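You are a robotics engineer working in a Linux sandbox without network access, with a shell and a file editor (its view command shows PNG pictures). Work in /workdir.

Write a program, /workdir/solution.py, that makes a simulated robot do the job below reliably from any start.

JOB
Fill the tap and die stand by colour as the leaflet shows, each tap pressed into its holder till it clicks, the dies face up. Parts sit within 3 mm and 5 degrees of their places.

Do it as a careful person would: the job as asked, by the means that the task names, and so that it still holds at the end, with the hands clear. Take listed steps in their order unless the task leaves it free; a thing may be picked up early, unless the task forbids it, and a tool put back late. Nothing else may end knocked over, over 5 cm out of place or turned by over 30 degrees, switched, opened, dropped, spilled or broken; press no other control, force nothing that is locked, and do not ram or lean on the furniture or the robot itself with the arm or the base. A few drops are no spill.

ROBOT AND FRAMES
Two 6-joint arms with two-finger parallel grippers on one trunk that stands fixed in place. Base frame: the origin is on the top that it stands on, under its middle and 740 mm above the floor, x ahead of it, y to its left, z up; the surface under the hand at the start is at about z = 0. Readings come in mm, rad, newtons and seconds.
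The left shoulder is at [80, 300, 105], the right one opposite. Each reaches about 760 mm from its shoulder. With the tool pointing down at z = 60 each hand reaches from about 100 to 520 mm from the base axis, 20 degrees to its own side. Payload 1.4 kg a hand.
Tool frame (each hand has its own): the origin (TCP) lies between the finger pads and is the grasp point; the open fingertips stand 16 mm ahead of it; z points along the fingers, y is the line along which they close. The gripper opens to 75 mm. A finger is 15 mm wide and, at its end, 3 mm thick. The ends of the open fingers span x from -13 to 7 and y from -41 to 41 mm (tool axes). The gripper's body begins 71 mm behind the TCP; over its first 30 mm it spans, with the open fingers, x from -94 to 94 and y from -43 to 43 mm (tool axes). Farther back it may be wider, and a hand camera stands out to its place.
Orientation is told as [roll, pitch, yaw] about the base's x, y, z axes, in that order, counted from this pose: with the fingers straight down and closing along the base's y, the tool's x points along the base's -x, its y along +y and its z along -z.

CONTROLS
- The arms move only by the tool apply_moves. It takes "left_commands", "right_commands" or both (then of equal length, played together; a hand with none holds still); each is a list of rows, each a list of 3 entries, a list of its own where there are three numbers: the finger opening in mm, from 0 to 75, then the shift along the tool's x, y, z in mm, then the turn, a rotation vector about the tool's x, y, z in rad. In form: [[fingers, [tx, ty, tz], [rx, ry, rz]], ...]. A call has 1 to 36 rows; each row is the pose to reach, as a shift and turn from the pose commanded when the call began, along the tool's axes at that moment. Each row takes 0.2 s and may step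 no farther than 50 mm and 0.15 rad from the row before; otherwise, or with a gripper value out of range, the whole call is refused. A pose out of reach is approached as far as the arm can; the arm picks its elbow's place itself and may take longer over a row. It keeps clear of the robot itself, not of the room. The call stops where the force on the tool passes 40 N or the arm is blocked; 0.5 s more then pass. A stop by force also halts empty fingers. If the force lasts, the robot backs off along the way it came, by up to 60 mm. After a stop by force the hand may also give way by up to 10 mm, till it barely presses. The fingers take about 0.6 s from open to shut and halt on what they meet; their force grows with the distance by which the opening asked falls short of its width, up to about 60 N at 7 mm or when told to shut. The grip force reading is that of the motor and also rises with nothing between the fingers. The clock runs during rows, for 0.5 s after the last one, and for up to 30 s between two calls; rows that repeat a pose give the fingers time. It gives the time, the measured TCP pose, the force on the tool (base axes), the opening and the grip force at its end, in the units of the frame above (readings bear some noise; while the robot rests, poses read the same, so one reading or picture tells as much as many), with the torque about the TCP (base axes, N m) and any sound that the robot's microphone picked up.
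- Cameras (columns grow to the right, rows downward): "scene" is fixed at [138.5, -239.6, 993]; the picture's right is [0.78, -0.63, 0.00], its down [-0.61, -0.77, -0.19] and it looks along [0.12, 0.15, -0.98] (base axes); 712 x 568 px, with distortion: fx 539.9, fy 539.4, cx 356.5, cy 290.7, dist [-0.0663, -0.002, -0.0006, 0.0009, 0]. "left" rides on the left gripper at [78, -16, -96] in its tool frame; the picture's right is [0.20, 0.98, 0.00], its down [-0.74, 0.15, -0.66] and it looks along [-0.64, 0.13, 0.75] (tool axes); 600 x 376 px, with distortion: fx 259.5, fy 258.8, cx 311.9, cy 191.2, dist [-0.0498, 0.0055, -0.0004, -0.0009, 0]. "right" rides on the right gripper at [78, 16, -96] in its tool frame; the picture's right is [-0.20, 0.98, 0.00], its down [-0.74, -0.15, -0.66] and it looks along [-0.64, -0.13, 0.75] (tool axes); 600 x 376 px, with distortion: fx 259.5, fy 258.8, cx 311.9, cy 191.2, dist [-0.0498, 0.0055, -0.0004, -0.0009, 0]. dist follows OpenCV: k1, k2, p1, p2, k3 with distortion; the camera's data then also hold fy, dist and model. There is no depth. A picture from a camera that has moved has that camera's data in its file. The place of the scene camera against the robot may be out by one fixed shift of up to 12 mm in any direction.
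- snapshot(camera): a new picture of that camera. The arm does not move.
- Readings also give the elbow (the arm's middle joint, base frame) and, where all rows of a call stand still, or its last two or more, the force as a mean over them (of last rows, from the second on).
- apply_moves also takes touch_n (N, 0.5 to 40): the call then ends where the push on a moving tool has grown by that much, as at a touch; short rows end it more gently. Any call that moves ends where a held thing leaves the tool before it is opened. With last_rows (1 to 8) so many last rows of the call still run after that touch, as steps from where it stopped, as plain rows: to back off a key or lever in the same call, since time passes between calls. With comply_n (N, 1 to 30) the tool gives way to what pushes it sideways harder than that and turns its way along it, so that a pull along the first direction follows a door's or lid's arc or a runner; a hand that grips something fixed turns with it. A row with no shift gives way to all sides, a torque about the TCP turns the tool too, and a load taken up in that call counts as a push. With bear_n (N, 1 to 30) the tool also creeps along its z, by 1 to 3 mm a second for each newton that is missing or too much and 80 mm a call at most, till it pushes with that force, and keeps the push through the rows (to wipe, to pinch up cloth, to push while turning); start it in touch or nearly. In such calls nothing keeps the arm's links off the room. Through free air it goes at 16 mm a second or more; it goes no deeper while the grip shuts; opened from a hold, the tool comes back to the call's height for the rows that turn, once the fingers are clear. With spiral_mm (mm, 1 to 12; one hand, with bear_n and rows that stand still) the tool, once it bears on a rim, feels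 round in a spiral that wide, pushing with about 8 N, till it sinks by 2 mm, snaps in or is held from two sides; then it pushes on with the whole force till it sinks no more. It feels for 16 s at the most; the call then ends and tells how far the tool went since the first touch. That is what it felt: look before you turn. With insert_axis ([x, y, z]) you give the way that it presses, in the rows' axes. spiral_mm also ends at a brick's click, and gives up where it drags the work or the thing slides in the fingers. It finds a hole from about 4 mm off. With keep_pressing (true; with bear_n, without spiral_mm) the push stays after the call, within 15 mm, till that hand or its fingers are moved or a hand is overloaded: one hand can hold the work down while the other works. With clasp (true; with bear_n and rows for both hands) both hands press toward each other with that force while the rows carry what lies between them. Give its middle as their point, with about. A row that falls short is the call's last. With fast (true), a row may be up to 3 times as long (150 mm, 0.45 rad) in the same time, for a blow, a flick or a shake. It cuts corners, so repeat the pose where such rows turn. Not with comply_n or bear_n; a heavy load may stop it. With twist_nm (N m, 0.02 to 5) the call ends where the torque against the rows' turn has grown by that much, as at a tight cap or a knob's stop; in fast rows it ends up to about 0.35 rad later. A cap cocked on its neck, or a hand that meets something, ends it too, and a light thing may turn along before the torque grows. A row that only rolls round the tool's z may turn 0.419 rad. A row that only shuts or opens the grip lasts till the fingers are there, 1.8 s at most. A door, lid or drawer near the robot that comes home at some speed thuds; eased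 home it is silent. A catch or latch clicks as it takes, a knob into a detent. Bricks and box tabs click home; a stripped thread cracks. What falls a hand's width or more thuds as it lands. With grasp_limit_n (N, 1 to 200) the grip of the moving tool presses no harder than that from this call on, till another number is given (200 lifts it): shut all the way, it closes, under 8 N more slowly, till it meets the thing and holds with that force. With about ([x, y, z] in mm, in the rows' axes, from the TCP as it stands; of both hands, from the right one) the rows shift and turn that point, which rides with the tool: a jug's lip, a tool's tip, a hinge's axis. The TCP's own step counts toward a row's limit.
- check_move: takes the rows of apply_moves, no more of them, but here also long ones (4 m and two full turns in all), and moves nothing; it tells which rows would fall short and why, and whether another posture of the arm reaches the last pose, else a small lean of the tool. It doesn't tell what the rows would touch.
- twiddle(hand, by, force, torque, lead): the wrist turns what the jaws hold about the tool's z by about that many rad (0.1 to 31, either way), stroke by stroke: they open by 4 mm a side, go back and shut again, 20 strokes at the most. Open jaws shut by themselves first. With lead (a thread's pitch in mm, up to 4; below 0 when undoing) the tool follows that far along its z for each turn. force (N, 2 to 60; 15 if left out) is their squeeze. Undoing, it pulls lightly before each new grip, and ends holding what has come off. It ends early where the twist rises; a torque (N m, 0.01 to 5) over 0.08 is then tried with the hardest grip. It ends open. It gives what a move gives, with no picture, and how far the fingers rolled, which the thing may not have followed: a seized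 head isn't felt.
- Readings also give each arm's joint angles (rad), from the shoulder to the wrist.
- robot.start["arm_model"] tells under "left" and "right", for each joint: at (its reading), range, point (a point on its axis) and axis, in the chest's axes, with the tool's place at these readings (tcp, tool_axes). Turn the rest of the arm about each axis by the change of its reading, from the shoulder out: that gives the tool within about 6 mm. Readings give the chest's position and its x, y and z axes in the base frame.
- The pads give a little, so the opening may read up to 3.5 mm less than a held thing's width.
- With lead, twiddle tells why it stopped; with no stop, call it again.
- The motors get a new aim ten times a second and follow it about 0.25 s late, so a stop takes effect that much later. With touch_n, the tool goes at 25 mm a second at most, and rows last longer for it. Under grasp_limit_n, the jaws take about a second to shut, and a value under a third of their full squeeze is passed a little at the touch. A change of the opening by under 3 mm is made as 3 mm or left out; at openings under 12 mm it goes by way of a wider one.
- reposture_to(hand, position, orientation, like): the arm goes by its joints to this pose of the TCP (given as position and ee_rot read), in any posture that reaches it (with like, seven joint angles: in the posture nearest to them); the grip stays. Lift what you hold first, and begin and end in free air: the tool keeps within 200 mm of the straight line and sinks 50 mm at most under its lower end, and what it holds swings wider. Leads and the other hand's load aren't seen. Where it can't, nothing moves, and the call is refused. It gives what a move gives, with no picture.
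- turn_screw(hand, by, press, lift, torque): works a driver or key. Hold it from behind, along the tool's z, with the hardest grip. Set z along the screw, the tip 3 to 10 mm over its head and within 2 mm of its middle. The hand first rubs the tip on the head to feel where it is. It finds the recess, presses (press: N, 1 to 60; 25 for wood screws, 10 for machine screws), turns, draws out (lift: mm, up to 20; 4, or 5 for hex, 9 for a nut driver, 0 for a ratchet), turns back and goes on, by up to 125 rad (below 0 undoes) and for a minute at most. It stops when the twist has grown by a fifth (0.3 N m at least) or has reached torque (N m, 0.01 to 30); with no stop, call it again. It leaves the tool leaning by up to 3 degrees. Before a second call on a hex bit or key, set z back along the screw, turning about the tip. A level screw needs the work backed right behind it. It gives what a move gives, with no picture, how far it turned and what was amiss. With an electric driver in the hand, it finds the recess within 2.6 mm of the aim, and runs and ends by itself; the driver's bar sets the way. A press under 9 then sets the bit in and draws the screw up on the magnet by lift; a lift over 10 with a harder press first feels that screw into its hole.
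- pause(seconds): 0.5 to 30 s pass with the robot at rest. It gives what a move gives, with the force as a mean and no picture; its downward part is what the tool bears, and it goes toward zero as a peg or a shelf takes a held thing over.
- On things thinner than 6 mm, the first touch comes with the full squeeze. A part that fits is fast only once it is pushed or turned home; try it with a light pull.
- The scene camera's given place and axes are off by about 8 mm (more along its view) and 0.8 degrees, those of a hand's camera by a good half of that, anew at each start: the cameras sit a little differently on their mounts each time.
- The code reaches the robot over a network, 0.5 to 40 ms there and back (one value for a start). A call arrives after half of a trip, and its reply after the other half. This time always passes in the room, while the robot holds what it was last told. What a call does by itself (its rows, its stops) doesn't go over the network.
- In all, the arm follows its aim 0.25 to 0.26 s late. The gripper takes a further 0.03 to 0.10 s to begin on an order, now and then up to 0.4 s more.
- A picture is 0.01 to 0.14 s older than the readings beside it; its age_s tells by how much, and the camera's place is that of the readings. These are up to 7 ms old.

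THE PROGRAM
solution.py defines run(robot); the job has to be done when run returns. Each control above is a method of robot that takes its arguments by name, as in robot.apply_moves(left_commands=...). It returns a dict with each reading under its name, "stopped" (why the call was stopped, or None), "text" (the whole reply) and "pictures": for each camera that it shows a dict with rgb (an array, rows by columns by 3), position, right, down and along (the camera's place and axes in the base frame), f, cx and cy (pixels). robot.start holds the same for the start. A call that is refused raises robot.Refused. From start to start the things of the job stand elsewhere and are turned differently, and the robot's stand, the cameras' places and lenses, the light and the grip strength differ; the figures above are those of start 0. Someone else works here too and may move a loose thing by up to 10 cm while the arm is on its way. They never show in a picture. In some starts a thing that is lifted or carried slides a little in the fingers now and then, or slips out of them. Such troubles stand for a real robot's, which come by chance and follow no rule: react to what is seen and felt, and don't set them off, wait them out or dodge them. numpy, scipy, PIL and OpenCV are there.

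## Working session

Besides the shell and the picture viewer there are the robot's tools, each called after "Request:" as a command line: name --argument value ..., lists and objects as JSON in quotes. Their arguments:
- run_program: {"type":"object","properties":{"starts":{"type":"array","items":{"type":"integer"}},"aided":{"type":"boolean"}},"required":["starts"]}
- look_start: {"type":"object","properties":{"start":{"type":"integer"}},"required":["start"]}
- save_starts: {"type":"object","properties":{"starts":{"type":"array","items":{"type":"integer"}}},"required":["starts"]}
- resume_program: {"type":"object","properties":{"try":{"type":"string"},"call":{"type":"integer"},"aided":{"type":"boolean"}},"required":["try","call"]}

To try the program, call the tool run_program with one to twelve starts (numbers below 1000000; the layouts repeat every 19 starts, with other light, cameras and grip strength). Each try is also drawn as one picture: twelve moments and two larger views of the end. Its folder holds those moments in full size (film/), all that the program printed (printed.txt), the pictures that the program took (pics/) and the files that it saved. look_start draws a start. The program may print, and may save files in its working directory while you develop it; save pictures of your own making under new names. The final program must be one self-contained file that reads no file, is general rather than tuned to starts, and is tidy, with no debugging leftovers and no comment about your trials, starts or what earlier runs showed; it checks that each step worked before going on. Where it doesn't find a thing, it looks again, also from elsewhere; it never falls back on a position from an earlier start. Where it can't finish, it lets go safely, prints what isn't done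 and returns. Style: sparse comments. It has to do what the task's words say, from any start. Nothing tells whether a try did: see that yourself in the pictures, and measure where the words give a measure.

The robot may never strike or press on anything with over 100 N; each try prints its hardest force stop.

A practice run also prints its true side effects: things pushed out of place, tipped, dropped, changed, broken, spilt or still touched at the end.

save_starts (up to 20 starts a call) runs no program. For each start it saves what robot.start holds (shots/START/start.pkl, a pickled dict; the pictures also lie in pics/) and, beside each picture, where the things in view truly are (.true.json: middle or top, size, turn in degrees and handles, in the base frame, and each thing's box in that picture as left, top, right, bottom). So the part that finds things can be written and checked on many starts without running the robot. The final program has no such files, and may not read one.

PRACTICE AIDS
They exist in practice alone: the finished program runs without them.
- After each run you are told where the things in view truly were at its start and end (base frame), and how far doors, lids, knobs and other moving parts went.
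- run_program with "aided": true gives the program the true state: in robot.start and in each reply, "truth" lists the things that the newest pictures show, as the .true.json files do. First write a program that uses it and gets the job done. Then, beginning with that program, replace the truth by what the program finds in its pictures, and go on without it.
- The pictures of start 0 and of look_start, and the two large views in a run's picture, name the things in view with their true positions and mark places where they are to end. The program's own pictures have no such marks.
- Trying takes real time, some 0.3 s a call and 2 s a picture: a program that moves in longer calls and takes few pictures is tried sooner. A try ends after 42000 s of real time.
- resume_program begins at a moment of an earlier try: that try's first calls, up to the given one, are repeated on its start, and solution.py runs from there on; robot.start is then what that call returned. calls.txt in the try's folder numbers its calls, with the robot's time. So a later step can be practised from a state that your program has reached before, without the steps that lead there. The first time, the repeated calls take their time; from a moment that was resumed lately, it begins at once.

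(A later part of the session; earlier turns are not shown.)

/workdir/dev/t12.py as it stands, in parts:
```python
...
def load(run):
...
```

```bash
cd /workdir && cat src/g_job.py | tail -n +331
```

```text
    def withdraw(self, arm, gap):
        arm.follow([arm.q], free=False)
        if arm.gap >= 3:
            arm.grip(gap)
        arm.doubt = np.maximum(arm.doubt, 0.4)
        arm.slide(backed(arm.T, Planner.APPROACH))

    def put(self, target):
        """Carries the held part to a target and lets go; tells whether it should now be in its place."""
        bench, arm, shape, home = self.bench, self.arm, self.held[0], False

        def placing():
            cost, G = self.planner.placing(arm, *self.held, target)
            if not np.isfinite(cost):
                raise Snag("no way to set the part down")
            return G

        self.travel(arm, shifted(placing(), UP * self.planner.lift(shape, target)))
        if bench.on_stand(target[:3, 3]):
            try:
                home = self.insert()
            except Snag:
                home = isinstance(shape, Tap) and arm.clicked
                if not home:
                    raise
        else:
            held = self.held[1]
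            self.in_hand(bench.look(arm, self.held))
            if self.held[1] is not held:
                self.travel(arm, shifted(placing(), UP * Planner.HOVER))
            # A standing part is led by its foot, a lying one by the point where it is held.
            lead = at(inv(self.held[1]), PAD) * UP * lying(target)
            point, goal = at(self.held[1], lead), at(target, lead)
            arm.slide(shifted(arm.T, goal + 6 * UP - at(arm.T, point)))
            for z in (2, 6):
                arm.dip(point, goal[2] - z)
            target = shifted(target, (at(arm.T, point) - goal) * (1, 1, 0))
        held, self.held, arm.load = self.held[1], None, None
        self.clicked = self.clicked | {shape} if arm.clicked else self.clicked - {shape}
        bench.things[shape] = Thing(shape, target)
        self.withdraw(arm, opening(shape, held))
        return home

    def levelled(self, held, p):
        """The tool's pose, turned as little as need be, that holds the part upright with its foot at p."""
        R = turn_onto(self.arm.T[:3, :3] @ held[:3, 2], UP) @ self.arm.T[:3, :3]
        return pose(R, p - R @ held[:3, 3])

    def align(self, offset):
        """Brings the part's foot just over its seat, by sight."""
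        arm = self.arm
        for turn in range(6):
            rim, held = self.sight_seat()
            foot = held[:3, 3]
            along = arm.descent(foot)
            goal = rim + offset + 4.5 * along
            miss, tilt = goal - at(arm.T, foot), angle((arm.T @ held)[:3, 2], UP)
            aside = norm(miss - along * miss[2])
            say("  miss", miss - along * miss[2], miss[2], "tilt", round(tilt, 1))  #D
            if tilt > 6:
                raise Snag("the part has turned in the fingers")
            if aside < 0.6 + 0.2 * turn and abs(miss[2]) < 3.5 and tilt < 2.5:
                return rim, held
            if norm(miss) > 6 or tilt > 2:
                arm.slide(self.levelled(held, goal + UP))
            arm.settle(foot, goal, 0.5, 2.5, along)
        raise Snag("the part cannot be brought over its seat")

    def call_witness(self):
        """Brings the other hand's camera to see the held tap from the side."""
        other, own = self.other(self.arm), unit((self.arm.T @ self.arm.mount)[:2, 2])
        poses = self.planner.vantages(other, self.bench.home(self.held[0])[:3, 3] + UP * 45, (38, 48, 30), (250, 300, 370, 450))
        if self.visit(other, (T for T in poses if abs(unit((T @ other.mount)[:2, 2]) @ own) < 0.8)):
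            self.witness = other

    def dismiss_witness(self):
        self.witness = None
        self.park(self.other(self.arm))

    def insert(self):
        """Sets the held part into its seat; tells whether it is home, which a tap held aslant is not yet."""
        arm, shape = self.arm, self.held[0]
        ahead = unit((arm.T @ arm.mount)[:3, 2] * (1, 1, 0))
        for attempt in range(len(self.OFFSETS)):
            if isinstance(shape, Tap) and not self.witness:
                self.call_witness()
            forward, sideways = self.OFFSETS[self.aims[shape] % len(self.OFFSETS)]
            self.aims[shape] += 1
            rim, held = self.align((forward * ahead + sideways * cross(UP, ahead)) * (0.6 if isinstance(shape, Die) else 1))
            foot = held[:3, 3]
            if isinstance(shape, Die):
                if self.nest(rim, held, attempt >= 2):
                    return True
            elif self.enter(rim, foot) and self.sink(rim, held):
                if isinstance(shape, Holder) or held[2, 2] > -0.8:
                    return isinstance(shape, Holder) or arm.clicked
                if self.click(foot):
                    return True
            arm.follow([arm.q], free=False)
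            arm.slide(shifted(arm.T, UP * (rim[2] + 7 - at(arm.T, foot)[2])))
        raise Snag("the part does not go in")

    def nest(self, rim, held, anyway):
        """Lowers a die till it is felt to be in its pocket; where the fingertips would hide that, only till it touches."""
        arm, foot = self.arm, held[:3, 3]
        room = at(arm.T, PAD)[2] - toe(np.arctan2(-held[0, 2], -held[2, 2])) - at(arm.T, foot)[2]
        for z in (-5, -9, -12):
            arm.dip(foot, rim[2] + z)
            off = at(arm.T, foot) - rim
            say("  lower", z, off, room)  #D
            if off[2] < 1 and (anyway or room < 3.2) or z < -5 and off[2] < -2.2:
                return True
            if norm(off[:2]) > 3.5:
                break
        return False

    def enter(self, rim, foot):
        """Lowers a holder or tap, and tells whether it went past the rim."""
        arm = self.arm
        for z in (-5, -9, -12):
            arm.dip(foot, rim[2] + z)
            say("  lower", z, at(arm.T, foot) - rim)  #D
            if z < -5 and at(arm.T, foot)[2] < rim[2] - 4.5:
                return True
        arm.press(foot, 0, 7)
        say("  nudge", at(arm.T, foot) - rim)  #D
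        return at(arm.T, foot)[2] < rim[2] - 5.5

    def sink(self, rim, held):
        """Leads a holder or tap down its hole, and tells whether it got deep enough."""
        arm, foot = self.arm, held[:3, 3]
        self.dismiss_witness()
        for depth in (12, 19, 24, 24):
            arm.slide(self.levelled(held, rim - UP * depth), 4, free=False)
            say("  sink", depth, at(arm.T, foot) - rim, arm.reply[arm.side + "_force"], arm.clicked)  #D
            if depth > 20 and at(arm.T, foot)[2] < rim[2] - 16:
                return True
        return arm.clicked

    def click(self, point):
        """Presses ever harder until the tap is heard to click."""
        arm, force = self.arm, 0
        while force < 36 and not arm.clicked:
            arm.press(point, force, max(force + 4.4, 10))
            force = max(force + 4.4, 10)
            say("  press", force, at(arm.T, point), arm.reply[arm.side + "_force"], arm.clicked)  #D
        if force:
            arm.press(point, force, 0)
        self.in_hand(self.bench.picture(arm))  #D
        return arm.clicked

    # ------------------------------------------------------------ the order of work

    def lose(self):
        shape, held = self.held
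        self.bench.last_seen[shape] = at(self.arm.T, held[:3, 3])
        self.fallen.add(shape)
        self.held = self.witness = self.arm.load = None

    def recover(self):
        """Notes a part that has slipped out, or lifts a held one out of contact."""
        arm = self.arm
        if self.held and arm.gap < 3:
            self.lose()
        elif self.held:
            self.dismiss_witness()
            with contextlib.suppress(Snag):
                arm.slide(shifted(arm.T, UP * np.clip(70 - at(arm.T, self.held[1][:3, 3])[2], 0, 25)), 8)

    def abandon(self):
        """Lowers the held part straight down and lets go of it."""
        arm, (shape, held) = self.arm, self.held
        with contextlib.suppress(Snag):
            T = arm.T @ held
            arm.slide(shifted(arm.T, UP * min(Stand.height * self.bench.on_stand(T[:3, 3]) - shape.lowest(T), 0)), 6, free=False)
        self.lose()
        with contextlib.suppress(Snag):
            self.withdraw(arm, opening(shape, held))

    def fill(self, shape, dearest):
        """Brings one part to its place in as many moves as it takes, unless the next move costs too much."""
        bench, move, target, snags = self.bench, None, None, 0
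        for attempt in itertools.count():
            try:
                if not self.held:
                    if shape not in bench.things and not self.search(shape):
                        self.troubles[shape] = " (not found)"
                        return
                    if isinstance(shape, Die) and shape in self.fallen and not lying(bench.things[shape].T):
                        self.read_face(shape)
                    if shape in self.done or attempt > 12:
                        return
                    bench.explain()
                    move = self.planner.next_move(shape)
                    if move.cost >= dearest:
                        self.troubles[shape] = " (no safe way to take it)"
                        return
                    say(shape.name, move.arm.side, describe(move.grasp), round(move.cost, 1), move.target[:3, 3], move.waist and 'CRAMPED %d lean %d skew %d' % (move.waist, np.degrees(np.arcsin(move.grasp[2, 1])), np.degrees(np.arcsin(np.clip(move.held[1, 2], -1, 1)))))  #D
                    target, snags = move.target, 0
                    self.pick(shape, move)
                elif snags > 2:
                    target = self.planner.spare(self.arm, *self.held) if snags < 5 else None
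                if target is None:
                    self.planner.failed.append(move.grasp)
                    self.abandon()
                elif self.put(target):
                    truth(shape)  #D
                    self.verify(self.arm, shape)
            except Snag as snag:
                say("SNAG", snag)  #D
                truth(shape)  #D
                snags, self.troubles[shape] = snags + 1, f" ({snag})"
                self.recover()

    def work(self):
        bench = self.bench
        if not any(bench.survey() for _ in range(2)):
            return
        dies, holders, taps = bench.shapes[:4], bench.shapes[4:8], bench.shapes[8:]
        for _ in range(2):
            # Awkward parts wait for the others of their step, and get a further try before the next step begins.
            for shapes, dearest in itertools.product((dies, holders, taps), (12, np.inf, np.inf)):
                for shape in shapes:
                    if shape not in self.done and (shape not in taps or holders[shape.colour] in self.done):
                        save_state(self)  #D
                        self.fill(shape, dearest)
            self.inspect()
            if len(self.done) == len(bench.shapes):
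                return

    def finish(self):
        """Lets go of anything still held, and takes both hands clear."""
        if self.held:
            self.abandon()
        for arm in self.bench.arms * 2 if self.bench.stand else ():
            self.park(arm)
        left = [shape.name + self.troubles.get(shape, "") for shape in self.bench.shapes if shape not in self.done]
        print("Not done: " + ", ".join(left) if left else "All dies, holders and taps are in place.")


def run(robot):
    job = Job(robot)
    try:
        with contextlib.suppress(Snag):
            job.work()
    finally:
        job.finish()
```

```bash
cd /workdir && cat src/d_space.py src/e_bench.py
```

```text
# ---------------------------------------------------------------- free space

class Ground:
    """Heights of whatever stands about unrecognised, from where pictures show bare bench."""
    CELL, TALL = 5.0, 400.0

    def __init__(self):
        self.grid = np.stack(np.meshgrid(np.arange(-60, 780, self.CELL), np.arange(-780, 660, self.CELL), indexing="ij"), -1)
        self.top, self.field = np.full(self.grid.shape[:2], self.TALL), None

    def carve(self, view):
        bare = (view.maps[TABLE] > 0.6 * STEPS).astype(np.uint8) & view.open
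        bare = cv2.erode(cv2.morphologyEx(bare, cv2.MORPH_OPEN, np.ones((5, 5), np.uint8)), np.ones((3, 3), np.uint8))
        for z in range(0, 150, 10):
            i, j = np.nonzero(self.top > z)
            P = np.c_[self.grid[i, j], np.full(len(i), z)]
            uv, d = view.project(P), P - view.eye
            ahead, far = d @ view.T[:3, 2], np.linalg.norm(d, axis=1)
            ok = view.sees(uv) & (ahead > 0.55 * far) & (-d[:, 2] > 0.35 * far) & (view.focal[0] > 0.42 * ahead)
            ok[ok] = bare[tuple(uv[ok].round().astype(int).T[::-1])] > 0
            self.top[i[ok], j[ok]] = z
        self.field = None

    def explain(self, T, half, rounding, height=0):
        """Clears the footprint of something that is known by its shape."""
        inside = norm(np.maximum(np.abs((self.grid - T[:2, 3]) @ T[:2, :2]) - half, 0)) < rounding
        self.top[inside] = np.minimum(self.top[inside], height)
        self.field = None

    def near_bare(self, P, reach=35):
        far = ndimage.distance_transform_edt(ndimage.grey_closing(self.top, 3) > 0) * self.CELL
        return sample(packed(far), np.atleast_2d((P[..., :2] - self.grid[0, 0]) / self.CELL)[..., ::-1]) < reach

    def distance(self, P):
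        if self.field is None:
            top = ndimage.grey_closing(ndimage.grey_opening(self.top, 2), 3)
            # The tall things ahead are the leaflets, which lean back.
            tall = ndimage.binary_dilation(top >= self.TALL, np.ones((9, 9)))
            for i in np.nonzero(self.grid[:, 0, 0] > 400)[0]:
                top[i] = np.where(tall[i], np.minimum(np.maximum(top[i - 1], 15) + 2.3 * self.CELL, top[i]), top[i])
            levels = np.arange(0, 300, self.CELL)
            across = np.array([cv2.distanceTransform((z >= top).astype(np.uint8), cv2.DIST_L2, cv2.DIST_MASK_PRECISE) for z in levels])
            drops = np.arange(len(levels), dtype=np.float32)[:, None, None]
            squares = [(across[k::-1] ** 2 + drops[:k + 1] ** 2).min(0) for k in range(len(levels))]
            self.field = (np.sqrt(np.dstack(squares)) - 0.5) * self.CELL
        index = np.moveaxis((P - (*self.grid[0, 0], 0)) / self.CELL, -1, 0)
        return ndimage.map_coordinates(self.field, index, order=1, mode="nearest")


def box_distance(P, T, half, height):
    d = np.abs(at(inv(T), P) - UP * height / 2) - (*half, height / 2)
    return np.linalg.norm(np.maximum(d, 0), axis=-1) + np.minimum(d.max(-1), 0)


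def part_distance(P, shape, T):
    local = at(inv(T), P)
    r, best = np.hypot(local[..., 0], local[..., 1]), np.inf
    for radius, z0, z1 in shape.solids:
        a, b = r - radius, np.abs(local[..., 2] - (z0 + z1) / 2) - (z1 - z0) / 2
        best = np.minimum(best, np.hypot(np.maximum(a, 0), np.maximum(b, 0)) + np.minimum(np.maximum(a, b), 0))
    return best


def line_distance(P, a, b):
    d = (b - a)[:, None]
    f = np.clip(((P - a[:, None]) * d).sum(-1) / (d * d).sum(-1), 0, 1)
    return np.linalg.norm(P - a[:, None] - f[..., None] * d, axis=-1)


# ---------------------------------------------------------------- what is where

class Bench:
    """The robot's knowledge of the bench, kept up from its pictures."""
    RACK_HALF, RACK_HEIGHT, PITCH = np.array([125.0, 24.0]), 27.0, 65.0
    # Look-out poses about an arm's base: inward heading, radius, height, turn, tilt, finger opening.
    LOOKOUTS = ((0, 280, 170, 0, 15, 75), (5, 200, 170, -50, 5, 55), (10, 150, 155, 0, -3, 75), (30, 240, 190, 0, 20, 30),
                (55, 190, 170, 50, 4, 75), (55, 270, 195, 0, 20, 10), (45, 320, 185, -50, 20, 45), (15, 300, 180, 50, 15, 75),
                (15, 200, 190, 0, 10, 75))

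    def __init__(self, robot):
        self.robot, self.scene, self.ground = robot, Camera(), Ground()
        self.arms = [Arm(robot, side) for side in ("right", "left")]
        self.shapes = [kind(colour) for kind in (Die, Holder, Tap) for colour in range(4)]
        self.things, self.last_seen, self.sightings, self.stand, self.rack = {}, {}, [], None, None

    def picture(self, arm=None):
        name = arm.side if arm else "scene"
        view = View(self.robot.snapshot(camera=name)["pictures"][name])
        view.source, view.state, view.gap = (arm, (arm.q, arm.way), arm.gap) if arm else (self.scene, view.T, None)
        view.arms = [(other, other.posture, other.gap) for other in self.arms if other is not arm]
        return self.aimed(view)

    def aimed(self, view):
        """Gives a picture its camera's present estimate, and masks the robot in it."""
        view.T = view.source.camera(view.state)
        view.open[:] = 1
        if view.source is not self.scene:
            view.source.mask(view, view.gap)
        for arm, q, gap in view.arms:
            centres, radii = arm.balls(q[None], gap)
            balls = list(zip(centres[0], radii)) + [(p, r) for a, b, r in arm.bones(q[None]) for p in np.linspace(a[0], b[0], 8)]
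            for p, r in balls:
                if (p - view.eye) @ view.T[:3, 2] > 0.6 * np.linalg.norm(p - view.eye):
                    cv2.circle(view.open, view.project(p).round().astype(int).tolist(), int(r * view.scale(p)), 0, -1)
        return view

    def others(self, shape):
        return [(s, t.T) for s, t in self.things.items() if s is not shape]

    def forget(self, shape):
        self.last_seen[shape] = self.things.pop(shape).T[:3, 3]

    def match(self, view, shape, T, reach, spread=(0.005, 0.005, 0.005, 5, 5, 3), others=None):
        """Fits a shape to a picture within reach of the pose T."""
        others = self.others(shape) if others is None else others
        d = T[:3, 3] - view.eye
        if isinstance(shape, Part):
            if d @ view.T[:3, 2] < 0.5 * norm(d):
                return Fit(view, shape, T, spread, reaches=())
            if upright(T) and (isinstance(shape, Tap) or self.on_stand(T[:3, 3])):
                others = others + [(Plinth, flat(*T[:2, 3]))]
        if reach:
            step = np.clip(1.6 / view.scale(T[:3, 3]), reach / 20, reach / 2)
            T = best_shift(view, shape, T, disc(reach, step), others)
        back = np.kron(np.eye(2), T[:3, :3].T)
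        return Fit(view, shape, T, back @ np.diag(np.square(spread)) @ back.T, others, (4, 3, 2))

    def leeway(self, shape, T):
        """How far a resting part's pose may differ from T, as turns about and shifts along the base's axes."""
        if lying(T):
            return (0.02, 0.02, 0.05, 4, 4, 2) if isinstance(shape, Die) else (0.06, 0.06, 0.12, 4, 4, 2)
        if self.on_stand(T[:3, 3]):
            return 0.04, 0.04, 0.005, 4, 4, 2.5
        return 0.005, 0.005, 0.005, 4, 4, 0.6 if isinstance(shape, Tap) else 2

    @staticmethod
    def sure(fit):
        enough = {Stand: 60, Die: 24, Holder: 26, Tap: 15}[type(fit.shape)] * (0.4 if fit.support > 0.85 else 1)
        return fit.support > 0.5 and fit.count > enough

    def sight_stand(self, view, reach, others=()):
        fit = self.match(view, self.stand.shape, self.stand.T, reach, [0.02] * 3 + [6] * 3, self.others(None) + list(others))
        if self.sure(fit):
            self.sightings.append(Sighting(self.stand, fit))
            return fit

    def look(self, arm, held=None):
        """Takes a picture with a hand's camera, and learns from all that it shows."""
        view = self.picture(arm)
        carried = [(held[0], arm.T @ held[1])] if held else []
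        self.sightings = [s for s in self.sightings if s.source is not arm or np.abs(s.state[0] - arm.q).max() > 0.07]
        self.sight_stand(view, 6, carried)
        for shape, thing in self.things.items():
            if view.scale(thing.T[:3, 3]) > 0.9 and not self.on_stand(thing.T[:3, 3]) and thing.T[2, 2] > 0.99:
                fit = self.match(view, shape, thing.T, 7, others=self.others(shape) + carried)
                if self.sure(fit):
                    self.sightings.append(Sighting(thing, fit))
        adjust(self.sightings, 1)
        self.ground.carve(self.aimed(view))
        return view

    def merit(self, views, shape, T, reach):
        """How strongly the pictures speak for a part at T, and where they put it."""
        total, weights, sum_p = 0.0, 1e-6, T[:3, 3] * 1e-6
        for view in views:
            size = view.scale(T[:3, 3])
            if size < 0.42 or not view.sees(view.project(at(T, UP * shape.height / 2))):
                continue
            fit = self.match(view, shape, T, reach)
            weight = fit.shown * min(size, 1.2)
            total += weight * np.clip(fit.support - 0.45, -0.1, 1)
            if self.sure(fit):
                weights, sum_p = weights + weight ** 2, sum_p + weight ** 2 * fit.T[:3, 3]
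        return total, shifted(T, (sum_p / weights - T[:3, 3]) * (1, 1, 0))

    def refine(self, views, shape, T):
        """One pose from several pictures, each of which may be a little out."""
        for reach in (8, 3, 0):
            H, g = np.diag(1 / np.square([0.25] * 3 + [10] * 3)), np.zeros(6)
            for view in views:
                fit = self.match(view, shape, T, reach, [0.07] * 3 + [4] * 3)
                if fit.support > 0.35:
                    info = np.linalg.inv(np.linalg.inv(fit.info + np.eye(6) * 1e-4) + np.diag(np.square([0.015] * 3 + [1.2] * 3)))
                    D = inv(T) @ fit.T
                    H, g = H + info, g + info @ np.r_[rotvec(D[:3, :3]), D[:3, 3]]
            T = nudged(T, np.linalg.solve(H, g))
        return T

    def rested(self, views, shape, T):
        """The pose near T in which a part rests on a flat top or in a seat, unless the pictures show it leaning."""
        T = self.refine(views, shape, T)
        mark, ends = at(T, UP * shape.mark), [UP * 0, UP * shape.height]
        levels = (Stand.height, shape.place[2]) if self.on_stand(mark) else (0, shape.rest)
        poses = [flat(*mark[:2], z) for z in levels]
        poses += [shape.laid(*mark[:2], levels[0], np.arctan2(T[1, 2], T[0, 2]), sag) for sag in shape.sags]
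        misses = [norm(at(P, ends) - at(T, ends)).max() + shape.slim * norm(P[:3, 2] - T[:3, 2]) / 2 for P in poses]
        level, leaning = poses[np.argmin(misses)], shifted(T, UP * max(-shape.lowest(T), 0))
        if min(misses) < 4 or min(misses) < 14 and self.merit(views, shape, level, 8)[0] > 0.6 * self.merit(views, shape, T, 8)[0]:
            return level
        return leaning

    def plausible(self, shape, T):
        """Whether a part at T is clear of the known things, and has something to rest on."""
        low, room = shape.lowest(T), self.room(at(T, [UP * shape.mark]), shape)[0]
        return room > 1 and (low < 12 or low < 50 and room < shape.height - shape.mark + shape.radius)

    def hunt(self, views, shape, allowed):
        """Poses in which a fallen part may be: at each unexplained patch of its colour, the attitude that shows best."""
        known = [at(self.stand.T, rectangle(self.stand.shape.label(shape.colour), 15, 31, 0, 2, 2)[:, :3])]
        known += [at(T, np.vstack([(r + 3) * spokes(12)[0] + UP * z for z in (z0 - 2, z1 + 2)]))
                  for other, T in self.others(shape) if other.colour == shape.colour for r, z0, z1 in other.solids]
        shifts, guesses = disc(0.3 * shape.slim + 1.6, 0.15 * shape.slim + 0.75), []
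        for view in views:
            for ray, area in view.without(known).blobs(shape.colour):
                depth = (25 - view.eye[2]) / min(ray[2], -0.01)
                p = view.eye + depth * ray
                if view.focal[0] < 0.42 * depth or not 0.15 < area * depth ** 2 / shape.paint < 2.5 or not allowed(p):
                    continue
                poses = [shape.painted_at(p, R, view.eye) for R in attitudes(shape.turn_step)]
                poses.sort(key=lambda T: -scan(view, shape, T, shifts).max() * shape.likeness(view, T))
                poses = [shifted(T, ray * (z - shape.lowest(T)) / ray[2]) for T in poses[:12] for z in (0, 8, 17, 26.5, 36, 46)]
                scored = [(sum(scan(v, shape, T, shifts).max() * shape.likeness(v, T) for v in views) * (1 - T[2, 3] / 400), T)
                          for T in poses if self.plausible(shape, T)]
                guesses += sorted(scored, key=lambda g: -g[0])[:6]
        for _, T in sorted(guesses, key=lambda g: -g[0])[:20]:
            T = self.rested([view for view in views if view.scale(T[:3, 3]) > 0.42], shape, T)
            if self.plausible(shape, T):
                yield T

    def standing(self, views, shape, allowed):
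        """Places, with their merits, where a part may stand on the bench or in the rack."""
        guesses, tried = [], []
        for view in views:
            for p in spots(view, *shape.spot, allowed=allowed):
                fit = self.match(view, shape, flat(p[0], p[1], shape.rest), 12)
                if fit.support > 0.4:
                    guesses.append((fit.count, flat(*fit.T[:2, 3], shape.rest)))
        for _, T in sorted(guesses, key=lambda g: -g[0]):
            if len(tried) < 5 and all(norm(T[:3, 3] - t[:3, 3]) > 12 for _, t in tried):
                tried.append(self.merit(views, shape, T, 8))
        return tried

    def discover(self, views, shape):
        merit, T = max(self.standing(views, shape, self.ground.near_bare(FIELD)), key=lambda t: t[0], default=(0, None))
        if merit > 0.15:
            self.things[shape] = Thing(shape, T)

    def locate(self, views, shape, guess=None):
        """The merit and pose of the best sign of a part, however it lies: anywhere, or at and round a guess."""

        def allowed(P):
            return self.ground.near_bare(P, 35) & (guess is None or norm((P - at(guess, UP * shape.mark))[..., :2]) < 70)

        tried, poses = self.standing(views, shape, allowed(FIELD)), list(self.hunt(views, shape, allowed))
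        for T in poses + [guess] * (guess is not None and bool(self.plausible(shape, guess))):
            tried.append((0.85 * self.merit(views, shape, T, 8)[0] * np.mean([shape.likeness(view, T) for view in views]), T))
        say("  locate", [(round(float(m), 2), at(T, UP * shape.height / 2).round(), round(angle(T[:3, 2], UP))) for m, T in sorted(tried, key=lambda t: -t[0])[:3]])  #D
        return max(tried, key=lambda t: t[0], default=(0, None))

    def find_rack(self, views, taps):
        """Finds the white rack round any tap that was found, then looks for the others in its holes."""
        seeds = [self.things[tap].T[:2, 3] for tap in taps if tap in self.things]
        yaws = np.radians(range(0, 360, 2))
        poses = [flat(*p, 0, yaw) @ flat(x * self.PITCH, 0) for p in seeds for x in (0.5, 1.5) for yaw in yaws]
        if not poses:
            return
        poses += [self.rack] * (self.rack is not None)
        top = np.array([(x, y, self.RACK_HEIGHT) for x in range(-117, 118, 13) for y in (-17, 17)])
        beside = np.vstack([top * (1, 1.9, 1), [(x, y, self.RACK_HEIGHT) for x in (-136, 136) for y in range(-16, 17, 4)]])
        score = np.zeros(len(poses))
        for points, weight in ((top, 1), (beside, -0.7)):
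            P = np.array([at(T, points) for T in poses])
            for view in views:
                uv = view.project(P)
                score += weight * ((view.kind_at(STEEL, uv) - 0.5) * view.sees(uv)).mean(1)
        if self.rack is not None and score[-1] > score.max() - 0.15 * len(views):
            return
        self.rack = poses[score.argmax()]
        holes = [self.rack @ flat(x * self.PITCH, 0, Tap.rest) for x in (-1.5, -0.5, 0.5, 1.5)]
        for tap in taps:
            if tap not in self.things or min(norm((self.things[tap].T - T)[:2, 3]) for T in holes) > 10:
                self.things.pop(tap, None)
                merit, T = max((self.merit(views, tap, flat(*T[:3, 3]), 8) for T in holes), key=lambda m: m[0])
                if merit > 0.15:
                    self.things[tap] = Thing(tap, T)

    def calibrate(self, views, reach):
        self.sightings = []
        for view in views:
            self.aimed(view)
            if not self.sight_stand(view, min(reach, 25)) and view.first:
                self.sightings.append(Sighting(self.stand, view.first))
            wide = view.source is not self.scene and view.source is not self.arms[0]
            for thing in self.things.values():
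                if view.scale(thing.T[:3, 3]) > 0.42:
                    fit = self.match(view, thing.shape, thing.T, reach if wide else min(reach, 10))
                    if self.sure(fit):
                        self.sightings.append(Sighting(thing, fit))
        adjust(self.sightings)
        for view in views:
            self.aimed(view)

    def chart(self, views):
        self.ground = Ground()
        for view in views:
            self.ground.carve(view)

    def explain(self):
        """Takes what is known by its shape, and the room that the arms themselves take up, out of the height map."""
        if self.rack is not None:
            self.ground.explain(self.rack, self.RACK_HALF, 16)
        self.ground.explain(self.stand.T, Stand.half, 12)
        self.ground.explain(self.stand.T, Stand.half + (-45, 30), 10, 10)
        self.ground.explain(flat(-30, 20), (50, 420), 10, 60)
        for arm in self.arms:
            self.ground.explain(flat(*arm.chain.base), (40, 100), 10, 10)
            self.ground.explain(flat(*arm.chain.base), 0, 125, 10)
            for lookout in self.LOOKOUTS:
                self.ground.explain(flat(*arm.lookout(*lookout[:5])[:2, 3]), 0, 110, lookout[2] - 30)
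        for shape, thing in self.things.items():
            for z in np.linspace(0, shape.height, 5):
                self.ground.explain(flat(*at(thing.T, UP * z)[:2]), 0, shape.radius + 12)

    def home(self, shape):
        """Where a part belongs."""
        return flat(*at(self.stand.T, shape.place))

    def on_stand(self, p):
        return (np.abs(at(inv(self.stand.T), p)[:2]) < Stand.half).all()

    def room(self, P, shape):
        """How far some points are from stand, rack and the other parts."""
        room = box_distance(P, self.stand.T, Stand.half, Stand.height)
        if self.rack is not None:
            room = np.minimum(room, box_distance(P, self.rack, self.RACK_HALF, self.RACK_HEIGHT))
        for other, T in self.others(shape):
            room = np.minimum(room, part_distance(P, other, T))
        return room

    def survey(self):
        """Looks round from above both bases, learns the cameras' errors, and finds stand and parts."""
        views, self.rack = [], None
        for arm in self.arms[::-1]:
            for i, lookout in enumerate(self.LOOKOUTS):
                arm.opening = lookout[5]
                arm.run([arm.chain.ik(arm.lookout(*lookout[:5]))])
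                views += [self.picture(source) for source in [arm] + [None] * (i in (2, 5, 8))]
        for arm in self.arms:
            arm.fit_mount([(view, view.gap) for view in views if view.source is arm])
        stand = Stand()
        for view in views:
            fit = find_stand(self.aimed(view), stand)
            view.first = fit if fit and self.sure(fit) else None
        fits = [view.first for view in views if view.first]
        if not fits:
            return False
        middle = min(fits, key=lambda f: sum(np.linalg.norm(f.T[:3, 3] - g.T[:3, 3]) for g in fits)).T
        self.stand = Thing(stand, flat(*middle[:2, 3], 0, np.arctan2(middle[1, 0], middle[0, 0])))
        adjust([Sighting(self.stand, fit) for fit in fits if np.linalg.norm(fit.T[:3, 3] - middle[:3, 3]) < 90])
        self.calibrate(views, 12)
        trusted = [view for view in views if view.source is not self.arms[1]]
        self.chart(trusted)
        for shape in self.shapes:
            self.discover(trusted[::2], shape)
        self.calibrate(views, 35)
        self.calibrate(views, 10)
        self.chart(views)
        for shape in self.shapes:
            self.things.pop(shape, None)
            self.discover(views, shape)
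        self.find_rack(views, self.shapes[8:])
        self.calibrate(views, 6)
        self.chart(views)
        self.explain()
        self.views = views  #D
        return True
```

```bash
cd /workdir && cat src/f_plan.py
```

```text
# ---------------------------------------------------------------- planning

class Move:
    """One way to carry a part: the arm, its grasp and the part's pose in the hand, and where the part is put."""

    def __init__(self, cost, arm=None, grasp=None, held=None, waist=None, target=None):
        self.cost, self.arm, self.grasp, self.held, self.waist, self.target = cost, arm, grasp, held, waist, target


def opening(shape, held, cramped=False):
    return shape.span(held) + (10 if cramped else 18)


def backed(T, distance):
    return shifted(T, -distance * T[:3, 2])


class Planner:
    TILTS = np.radians([-42, -37, -30, -20, -10, 0, 10, 20, 27, 32, 36, 40, 44, 48])
    TURNS = np.radians([0] + [s * a for a in range(12, 121, 12) for s in (1, -1)])
    LEVERS = np.array([420, 420, 330, 230, 190, 100])
    APPROACH, HOVER = 45.0, 14.0

    def __init__(self, bench):
        self.bench, self.random = bench, np.random.default_rng(0)
        self.failed, self.known = [], {}

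    def clearance(self, arm, Q, gap, held=None, skip=(), onto=None):
        """For each posture, the distances to things around and to what lies beneath; at a grasp, the other arm is parked."""
        bench, hand = self.bench, np.s_[:, :-Arm.LINK_BALLS]
        C, r = arm.balls(Q, gap, held)
        near = np.minimum(bench.ground.distance(C), norm(C[..., :2]) - 50)
        for shape, thing in bench.things.items():
            if shape not in skip:
                close = (norm(C[..., :2] - thing.T[:2, 3]) < shape.height + 90) & (C[..., 2] < 240)
                near[close] = np.minimum(near[close], part_distance(C[close], shape, thing.T))
        if bench.rack is not None:
            near = np.minimum(near, box_distance(C, bench.rack, bench.RACK_HALF, bench.RACK_HEIGHT))
        for a, b, radius in arm.bones(Q):
            near[hand] = np.minimum(near[hand], line_distance(C[hand], a, b) - radius + 6)
        for other in bench.arms:
            if other is not arm:
                q = other.chain.ik(other.parking) if onto else other.posture
                centres, radii = other.balls(q[None], 75)
                for p, radius in zip(centres[0, -Arm.UPPER_BALLS:], radii[-Arm.UPPER_BALLS:] + 25):
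                    near = np.minimum(near, norm(C - p) - radius)
                near = np.minimum(near, norm(C - at(other.chain.fk(q), (-25, 0, -35))) - 95)
                for a, b, radius in other.bones(q[None]):
                    near = np.minimum(near, line_distance(C, a, b) - radius)
        table, stand = C[..., 2] + (0 if onto else -30), box_distance(C, bench.stand.T, Stand.half, Stand.height)
        if onto:
            (stand if onto == "stand" else table)[:, :-Arm.BODY_BALLS] += 15
        return (near - r).min(1), (np.minimum(table, stand) - r).min(1)

    def costs(self, arm, lines, gap, skip, onto):
        """What each line of tool poses costs: infinite where it is out of reach or touches something."""
        costs, reached, Q = np.full(len(lines), np.inf), [], []
        for i, line in enumerate(lines):
            postures = arm.chain.postures(line)
            margin = min(map(arm.chain.margin, postures)) if len(postures) == len(line) else 0
            if margin > 0.06:
                q = postures[0]
                swing = (14 if onto == "stand" else 2) * (q[4] - np.pi / 2) ** 2
                past_mast = 5 * ramp(q[0], 1.4, 1.8)
                costs[i] = 10 * np.exp(-margin / 0.08) + 0.8 * q[5] ** 2 + swing + 10 * np.exp(-q[2] / 0.3) + past_mast
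                reached.append(i)
                Q += postures
        if reached:
            clear = np.minimum(*self.clearance(arm, np.array(Q), gap, None, skip, onto)).reshape(len(reached), -1).min(1)
            costs[reached] += np.where(clear > 1, 50 * np.exp(-np.maximum(clear, 0) / 5), np.inf)
        return costs

    def sunk(self, shape, T):
        return not lying(T) and (self.bench.on_stand(T[:3, 3]) or isinstance(shape, Tap))

    def lift(self, shape, T):
        """How far a part has to rise to be free of its seat."""
        return self.HOVER + shape.depth * self.sunk(shape, T)

    def line(self, shape, T, G):
        """The tool's poses round a grasp G of a part at T: there, on the way in, and lifted."""
        raised = shifted(G, UP * self.lift(shape, T))
        return [G, raised, backed(G, self.APPROACH / 3), backed(G, self.APPROACH * 2 / 3), backed(G, self.APPROACH)]

    def hidden(self, shape, T, eyes):
        """What it costs that other parts stand between each eye and a part."""
        mark = at(T, UP * shape.mark)
        P, room = mark + (eyes - mark)[:, None] * np.linspace(0.15, 0.85, 12)[:, None], np.full(len(eyes), 100.0)
        for other, where in self.bench.others(shape):
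            if norm(where[:2, 3] - mark[:2]) < 150:
                room = np.minimum(room, part_distance(P, other, where).min(1))
        return 4 * ramp(room, 9, 1)

    def obscured(self, shape, T, eyes):
        """From 0 to 1, how badly each eye sees the paint of a part: end on, or past something."""
        mark = at(T, UP * shape.mark)
        rays = unit(eyes - mark)
        room = self.bench.room(mark + rays[:, None] * np.arange(shape.slim + 6, 150, 7)[:, None], shape).min(1)
        return np.maximum(ramp(np.abs(rays @ T[:3, 2]), 0.8, 0.97), ramp(room, 5, 0))

    def cheapest_pose(self, arm, shape, T, poses, cramped=False):
        """The cost and the number of the best of some tool poses at a part."""
        onto, gap = "stand" if self.bench.on_stand(T[:3, 3]) else "table", opening(shape, inv(poses[0]) @ T, cramped)
        costs = self.costs(arm, [self.line(shape, T, G) for G in poses], gap, [shape], onto)
        eyes = np.array([(backed(G, back) @ arm.mount)[:3, 3] for G in poses for back in (0, 30)])
        costs += (14 * self.obscured(shape, T, eyes) if cramped else self.hidden(shape, T, eyes)).reshape(-1, 2).sum(1)
        if isinstance(shape, Tap) and lying(T):
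            # Seen end on, a tap does not show its ring.
            costs += 60 * ramp(np.abs(unit(eyes - at(T, UP * shape.mark)) @ T[:3, 2]), 0.89, 0.96).reshape(-1, 2).sum(1)
        for G in self.failed:
            D = inv(G) @ poses
            turns = np.arccos(np.clip(np.trace(D, axis1=1, axis2=2) / 2 - 1, -1, 1))
            costs += 40 * np.exp(-turns / 0.2 - norm(D[:, :3, 3]) / 20)
        return costs.min(), costs.argmin()

    def best_line(self, arm, shape, T, tool_pose):
        """The cheapest of the tool's poses at a part, over all headings that its lie allows."""

        def price(yaws):
            cost, best = self.cheapest_pose(arm, shape, T, [tool_pose(yaw) for yaw in yaws])
            return cost, yaws[best]

        if abs(T[2, 2]) < 0.9:
            cost, yaw = price(np.arctan2(T[1, 2], T[0, 2]) + np.array([0, np.pi]))
        else:
            d = T[:2, 3] - arm.chain.base
            cost, yaw = price(np.arctan2(d[1], d[0]) + self.TURNS)
            if 5 < cost < np.inf:
                cost, yaw = price(yaw + np.radians([0, -8, -4, 4, 8]))
        return cost, tool_pose(yaw)

    def grasps(self, arm, shape, T):
        """The best grasp for each tilt; a holder that lies close to something is also taken by its ends."""
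        key = arm.side, T.tobytes()
            found = self.known[key] = []
            for turn in (0, np.pi / 2) if norm(T[:2, 3] - arm.chain.base) < 720 else ():
                if turn and not (isinstance(shape, Holder) and lying(T) and sum(move.cost < 12 for move in found) < 6):
                    break
                for tilt in self.TILTS:
                    cost, G = self.best_line(arm, shape, T, lambda yaw: shape.grasp(T, tool_rot(yaw + turn, tilt)))
                    if np.isfinite(cost):
                        found.append(Move(cost + 2 * (tilt - 0.2) ** 2, arm, G, inv(G) @ T))
        return sorted(self.known[key], key=lambda move: move.cost)

    def cramped_grasps(self, arm, shape, T, asides=(0,)):
        """Grasps with barely opened fingers, for a part in a tight spot; set aside, they wedge a tap off a wall."""
        way, found = T[:2, 2] if lying(T) else T[:2, 3] - arm.chain.base, []
        for (waist, turn, lean, extra), aside in itertools.product(shape.holds() if lying(T) else shape.standing_holds(), asides):
            R = rot(UP * (np.arctan2(way[1], way[0]) + turn)) @ rot([lean, 0, 0])
            poses = [shifted(shape.grasp(T, R @ tool_rot(yaw, tilt), waist), aside * R[:, 1])
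                     for yaw in (0, np.pi)[:1 + lying(T)] for tilt in np.radians([-42, -30, -18, -6, 6, 18, 28, 36, 42, 46, 49])]
            cost, best = self.cheapest_pose(arm, shape, T, poses, True)
            if np.isfinite(cost):
                # A wedging finger may brush the wall.
                G = shifted(poses[best], -0.2 * aside * R[:, 1])
                found.append(Move(cost + extra + 10 + 0.3 * aside ** 2, arm, G, inv(G) @ T, waist))
        if isinstance(shape, Tap) and not any(asides) and all(move.cost > 35 for move in found):
            found += self.cramped_grasps(arm, shape, T, (-11, -8, -5, 5, 8, 11))
        return sorted(found, key=lambda move: move.cost)

    def allowed(self, move):
        return all(move.arm.allows(backed(move.grasp, back)) for back in (-7, self.APPROACH))

    def placing(self, arm, shape, held, target):
        """The best tool pose that puts a held part on the target, with the fingers closing level."""
        on_stand, axis = self.bench.on_stand(target[:3, 3]), held[:3, 2]
        tilt = np.arctan2(-axis[0], -axis[2])
        if upright(target) and abs(tilt) > 1.15 or endwise(held) and not lying(target):
            return np.inf, None
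        # On the open bench, a part that is set down a little aslant rights itself.
        tilt -= np.sign(tilt) * np.radians(angle(target[:3, 2], UP))
        lean = (np.clip(tilt, -0.65, 0.8) - tilt) * (not on_stand and not endwise(held) and (upright(target) or isinstance(shape, Die)))
        lean = lean if upright(target) else np.clip(lean, -0.15, 0.15)
        level = tool_rot(0, 0.2)[0] if endwise(held) else (0, 1, 0)
        grip = inv(pose(frame(level, rot([0, lean, 0]) @ axis), held[:3, 3]))

        def tool_pose(yaw):
            return pose(frame((-np.sin(yaw), np.cos(yaw), 0), target[:3, 2]), target[:3, 3] + UP * shape.radius * abs(lean)) @ grip

        cost, G = self.best_line(arm, shape, target, tool_pose)
        return cost + 500 * lean ** 2 + ((14 if tilt > 0 else 28) * tilt ** 2 + 40 * tilt ** 4) * on_stand, G

    def direct(self, shape, T, target, limit=np.inf):
        best = Move(limit)
        # A cramped grasp only serves to bring a part into the open.
        casual = lying(target) or not lying(T) and not self.bench.on_stand(target[:3, 3])
        for arm in self.bench.arms:
            if norm(target[:2, 3] - arm.chain.base) < 680:
                for move in self.grasps(arm, shape, T):
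                    if move.cost < best.cost and (casual or not move.waist):
                        cost = move.cost + self.placing(arm, shape, move.held, target)[0]
                        if cost < best.cost:
                            best = Move(cost, arm, move.grasp, move.held, move.waist, target)
        return best

    def room(self, P, shape):
        return np.minimum(self.bench.ground.distance(P * (1, 1, 0) + 20 * UP), self.bench.room(P, shape))

    def free_spots(self, shape, count=6):
        """Clear places on the bench between the arms, where a part can be set down for a new grasp."""
        P = np.mgrid[90:480:15, -330:260:15, 20:21].reshape(3, -1).T.astype(float)
        room = self.room(P, shape)
        reach = np.array([norm(P[:, :2] - arm.chain.base) for arm in self.bench.arms])
        merit = np.minimum(room, 75) - 0.15 * np.maximum(reach - 400, 0).sum(0) - 0.5 * np.maximum(220 - reach, 0).sum(0)
        spots = []
        for p in P[np.argsort(-merit)][np.sort(-merit) < 0][:400]:
            if len(spots) < count and all(norm(p[:2] - s[:2, 3]) > 50 for s in spots):
                spots.append(flat(*p[:2]))
        return [s for s in spots if room[np.argmin(norm(P[:, :2] - s[:2, 3]))] > shape.radius + 12]

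    def lies(self, shape, spots, count, sags):
        """Poses on its side at some spots, with a number of headings each, in which both ends of a part have room."""
        poses = [shape.laid(*spot[:3, 3], yaw, sag) for spot in spots for yaw in np.arange(count) * 2 * np.pi / count for sag in sags]
        return [T for T in poses if self.room(at(T, [UP * 0, UP * shape.height]), shape).min() > shape.slim + 4]

    def cheapest(self, shape, T, stations):
        """The best move to any station; these are given with the cost of going on from them."""
        best = Move(np.inf)
        for onward, target in sorted(stations, key=lambda s: s[0]):
            if onward + 1 < best.cost:
                move = self.direct(shape, T, target, best.cost - onward)
                if move.arm:
                    best, move.cost = move, move.cost + onward
        return best

    def next_move(self, shape):
        """The next move for a part: home if that is safe, else to a place and a lie from which it gets there."""
        T, stations, self.known = self.bench.things[shape].T, [(0, self.bench.home(shape))], {}
        for arm in self.bench.arms:
            self.known[arm.side, T.tobytes()] = list(filter(self.allowed, self.grasps(arm, shape, T)))
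        best = self.cheapest(shape, T, stations)
        spots = self.free_spots(shape) if best.cost > 9 else []
        if spots and not isinstance(shape, Tap):
            stations += [(self.cheapest(shape, spot, stations).cost + 4, spot) for spot in spots]
            best = self.cheapest(shape, T, stations)
        if best.cost <= 25:
            return best
        for arm in self.bench.arms * (not self.sunk(shape, T)):
            self.known[arm.side, T.tobytes()] += itertools.islice(filter(self.allowed, self.cramped_grasps(arm, shape, T)), 4)
        if not upright(T) and any(self.grasps(arm, shape, T) for arm in self.bench.arms):
            nearest = sorted(stations, key=lambda s: s[0])[:3]
            stations += [(self.cheapest(shape, lie, nearest).cost + 12, lie) for lie in self.lies(shape, spots, 12, shape.sags[:1])]
            overturned = [] if lying(T) else [shape.laid(*spot[:3, 3], 0, -np.pi / 2) for spot in spots]
            stations += [(self.cheapest(shape, over, stations).cost + 8, over) for over in overturned]
        return self.cheapest(shape, T, stations)

    def spare(self, arm, shape, held):
        """A free place where a held part can be set down."""
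        spots = self.free_spots(shape)
        poses = spots + self.lies(shape, spots, 6, shape.sags)
        return min(poses, key=lambda T: self.placing(arm, shape, held, T)[0] - 100 * T[2, 2], default=None)

    def vantages(self, arm, point, slopes, distances, turns=(0, 20, -20, 45, -45)):
        """Clear tool poses from which an arm's camera sees a point."""
        d = point[:2] - arm.chain.base
        for distance, slope, turn in itertools.product(distances, np.radians(slopes), np.radians(turns)):
            heading = np.arctan2(d[1], d[0]) + turn
            R, ray = tool_rot(heading, 1.2 - slope), rot(UP * heading) @ (np.cos(slope), 0, -np.sin(slope))
            T = pose(R, point - distance * ray - R @ arm.mount[:3, 3])
            q, sight = arm.chain.ik(T), self.bench.ground.distance(point - np.arange(90, distance, 10)[:, None] * ray)
            if arm.chain.margin(q) > 0.1 and sight.min() > 0 and np.min(self.clearance(arm, q[None], 75)) > 22:
                yield T

    def lowered(self, arm, Q, held):
        """Postures like the given ones, in which a held part just clears the bench or what stands on it."""
        poses, found = [shifted(T, -UP * held[0].lowest(T @ held[1])) for T in map(arm.chain.fk, Q)], []
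        for z in range(57, 200, 14):
            Q = [arm.chain.ik(shifted(T, UP * z)) for T in poses]
            reached = [i for i, q in enumerate(Q) if arm.chain.margin(q) > 0.1]
            if reached:
                clear = np.min(self.clearance(arm, np.array([Q[i] for i in reached]), arm.gap, held), 0) > 28
                found += [Q[i] for i in np.compress(clear, reached)]
                poses = [poses[i] for i in np.compress(~clear, reached)]
        return found

    def route(self, arm, goal, gap, held=None):
        """Corner postures of a clear way to a goal, or None; it wants more room away from its ends, and carries parts low."""
        nodes, limits = np.array([arm.posture, goal]), arm.chain.limits
        ends = np.array(self.clearance(arm, nodes, gap, held)) - 2

        def rate(Q):
            """The room that each posture lacks, and the height that it has to spare."""
            wanted = np.minimum((ends[:, None] + 0.12 * norm((Q[:, None] - nodes[:2]) * self.LEVERS)).min(2), 24)
            clear = np.hstack([self.clearance(arm, part, gap, held) for part in np.array_split(Q, len(Q) // 2000 + 1)])
            return (wanted - clear).max(0) + 100 * (clear[0] < min(3, ends[0].min())), clear[1] - 24

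        ratings = np.full((2, 2, 2), np.nan)
        drawn_in = [arm.chain.ik(arm.lookout(0, radius, z, 0, tilt)) for radius, z, tilt in ((260, 210, 15), (150, 270, 32))]
        for count in (0, 90, 150, 300) if held else (0, 25, 60, 150, 300):
            if count:
                f = self.random.uniform(-0.2, 1.2, (6 * count, 1)).clip(0, 1)
                Q = nodes[0] + f * (goal - nodes[0])
                Q += (self.random.choice(drawn_in, len(Q)) - Q) * self.random.uniform(-0.7, 1, f.shape).clip(0) * (0, 1, 1, 1, 1, 0)
                Q += self.random.normal(0, self.random.uniform(0.05, 0.45, f.shape) * (0.4, 1, 1, 1, 0.5, 0.7))
                Q = np.clip(Q, limits[:, 0] + 0.1, limits[:, 1] - 0.1)
                if held:
                    Q = self.random.permutation(np.vstack([Q[:count // 2], *self.lowered(arm, Q[-2 * count:], held)]))
                Q = np.vstack([arm.came_by, Q])
                nodes = np.vstack([nodes, Q[rate(Q)[0] < 0][:count]])
            new = (0, len(nodes) - ratings.shape[1])
            lack, height = ratings = np.pad(ratings, ((0, 0), new, new), constant_values=np.nan)
            lengths = norm((nodes[:, None] - nodes) * self.LEVERS)
            linked = lengths <= np.sort(lengths, 1)[:, min(7, len(nodes) - 1), None]
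            linked[:2] |= lengths[:2] < (np.inf if count < 100 else 300)
            i, j = np.nonzero(np.triu((linked | linked.T) & np.isnan(lack), 1))
            if len(i):
                steps = (lengths[i, j] / 14).astype(int) + 2
                along = rate(np.vstack([np.linspace(nodes[a], nodes[b], n) for a, b, n in zip(i, j, steps)]))
                ratings[:, i, j] = ratings[:, j, i] = np.maximum.reduceat(along, np.cumsum(steps) - steps, 1).clip(0)
            costs = np.where(lack < 14, lengths * (1 + height / 50 * bool(held)) + 60 + 100 * lack, 0)
            way, before = [0], dijkstra(costs, indices=1, return_predecessors=True)[1]
            while before[way[-1]] >= 0:
                way.append(before[way[-1]])
            self.worst = lack[way[:-1], way[1:]].max() if way[1:] else 100  #D
            if way[1:] and lack[way[:-1], way[1:]].max() <= count / 22:
                return nodes[way[1:]]
        return None
```

```bash
cd /workdir && cat dev/e24.py dev/t125.py; ls runs/069*; python3 - <<'E'
import pickle,glob,collections
D=pickle.load(open('tmp/polar.pkl','rb'))
print(len(D), D[0].keys())
print(collections.Counter((d['colour'],d['up']) for d in D))
for f in sorted(glob.glob('runs/069_start*/polar.pkl')):
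    E=pickle.load(open(f,'rb')); print(f,len(E),E[0].keys() if E else None)
E
```

```text
def run(robot):
    global REC
    REC = Recorder(robot); out = []; RAD = np.arange(0.3, 1.101, 0.02)
    try:
        job = Job(REC); b = job.bench; b.survey()
        for s in b.shapes[:2]:
            T = b.things[s].T; p = at(T, UP * s.height)
            for arm in sorted(b.arms, key=lambda a: norm(p[:2] - a.chain.base))[:2 - s.colour]:
                job.park(job.other(arm))
                for slopes in ((65, 75), (50, 55), (40, 45)):
                    for turns in job.SIDES:
                        with contextlib.suppress(Snag):
                            if not job.visit(arm, job.planner.vantages(arm, p, slopes, (160, 180, 220, 270), turns)): continue
                            v = b.look(arm); f = b.match(v, s, b.things[s].T, 8, b.leeway(s, T))
                            uv = v.project(at(f.T, spokes(144)[0][:, None] * RAD[:, None] * s.radius + UP * s.height))
                            out.append(dict(n=len(REC.log) - 1, side=arm.side, colour=s.colour, scale=v.scale(p), el=unit(v.eye - p)[2], slope=slopes[0], support=f.support, shown=f.shown, sees=v.sees(uv), maps=np.array([v.kind_at(k, uv) for k in range(8)]), up=True))
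        job.done = set(b.shapes); job.finish()
    except Exception: print(traceback.format_exc()[-400:])
    pickle.dump(out, open('polar.pkl', 'wb')); print(len(out))
exec(open('/workdir/dev/lib.py').read())
RAD=np.arange(0.3,1.101,0.02)
D=sum((pickle.load(open(f,'rb')) for f in sorted(glob.glob('/tmp/f_*.pkl'))),[])
for d in pickle.load(open('/workdir/tmp/faces.pkl','rb')):
    v=View(d['pic']); v.T=d['C']; s=Die(d['colour']); uv=v.project(at(d['T'],spokes(144)[0][:,None]*RAD[:,None]*s.radius+UP*s.height))
    D.append(dict(run=d['run'],n=d['i'],side='?',colour=s.colour,scale=v.scale(d['T'][:3,3]),el=unit(v.eye-d['T'][:3,3])[2],support=1,shown=1,sees=v.sees(uv),maps=np.array([v.kind_at(k,uv) for k in range(8)]),up=d['tilt']<90))
pickle.dump(D,open('/workdir/tmp/polar.pkl','wb'))
print(len(D),np.bincount([d['colour'] for d in D]))
rng=np.random.default_rng(0); ims=[]
for c,n in ((0,21),(1,3),(2,3),(3,3)):
    L=[d for d in D if d['colour']==c and d['sees'].all() and d['scale']>1.35]
    for i in rng.choice(len(L),n,replace=False):
        d=L[i]; m=d['maps'][LIGHT].T; m=(m-np.median(m[15:28]))*250+170
        im=cv2.resize(m,None,fx=3.5,fy=2.5,interpolation=cv2.INTER_CUBIC).clip(0,255).astype(np.uint8); im=np.ascontiguousarray(np.repeat(im[...,None],3,2))
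        cv2.putText(im,'%s %d %.1f %.2f'%(d['run'][-3:],d['n'],d['scale'],d['el']),(5,12),0,0.4,(255,0,0),1); ims.append(im)
save('a.png',grid(ims,3))
runs/069_start495:
calls.txt
film
film.png
pics
polar.pkl
printed.txt
solution.py

runs/069_start497:
calls.txt
film
film.png
pics
polar.pkl
printed.txt
solution.py

runs/069_start712:
calls.txt
film
film.png
pics
polar.pkl
printed.txt
solution.py

runs/069_start716:
calls.txt
film
film.png
pics
polar.pkl
printed.txt
solution.py

runs/069_start718:
calls.txt
film
film.png
pics
polar.pkl
printed.txt
solution.py

runs/069_start720:
calls.txt
film
film.png
pics
polar.pkl
printed.txt
solution.py

runs/069_start723:
calls.txt
film
film.png
pics
polar.pkl
printed.txt
solution.py

runs/069_start724:
calls.txt
film
film.png
pics
polar.pkl
printed.txt
solution.py
291 dict_keys(['run', 'n', 'side', 'colour', 'scale', 'el', 'support', 'shown', 'sees', 'maps', 'up'])
Counter({(3, True): 91, (1, True): 74, (0, True): 65, (2, True): 58, (0, False): 3})
runs/069_start495/polar.pkl 15 dict_keys(['n', 'side', 'colour', 'scale', 'el', 'slope', 'support', 'shown', 'sees', 'maps', 'up'])
runs/069_start497/polar.pkl 17 dict_keys(['n', 'side', 'colour', 'scale', 'el', 'slope', 'support', 'shown', 'sees', 'maps', 'up'])
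runs/069_start712/polar.pkl 15 dict_keys(['n', 'side', 'colour', 'scale', 'el', 'slope', 'support', 'shown', 'sees', 'maps', 'up'])
runs/069_start716/polar.pkl 18 dict_keys(['n', 'side', 'colour', 'scale', 'el', 'slope', 'support', 'shown', 'sees', 'maps', 'up'])
runs/069_start718/polar.pkl 18 dict_keys(['n', 'side', 'colour', 'scale', 'el', 'slope', 'support', 'shown', 'sees', 'maps', 'up'])
runs/069_start720/polar.pkl 9 dict_keys(['n', 'side', 'colour', 'scale', 'el', 'slope', 'support', 'shown', 'sees', 'maps', 'up'])
runs/069_start723/polar.pkl 14 dict_keys(['n', 'side', 'colour', 'scale', 'el', 'slope', 'support', 'shown', 'sees', 'maps', 'up'])
runs/069_start724/polar.pkl 17 dict_keys(['n', 'side', 'colour', 'scale', 'el', 'slope', 'support', 'shown', 'sees', 'maps', 'up'])
```

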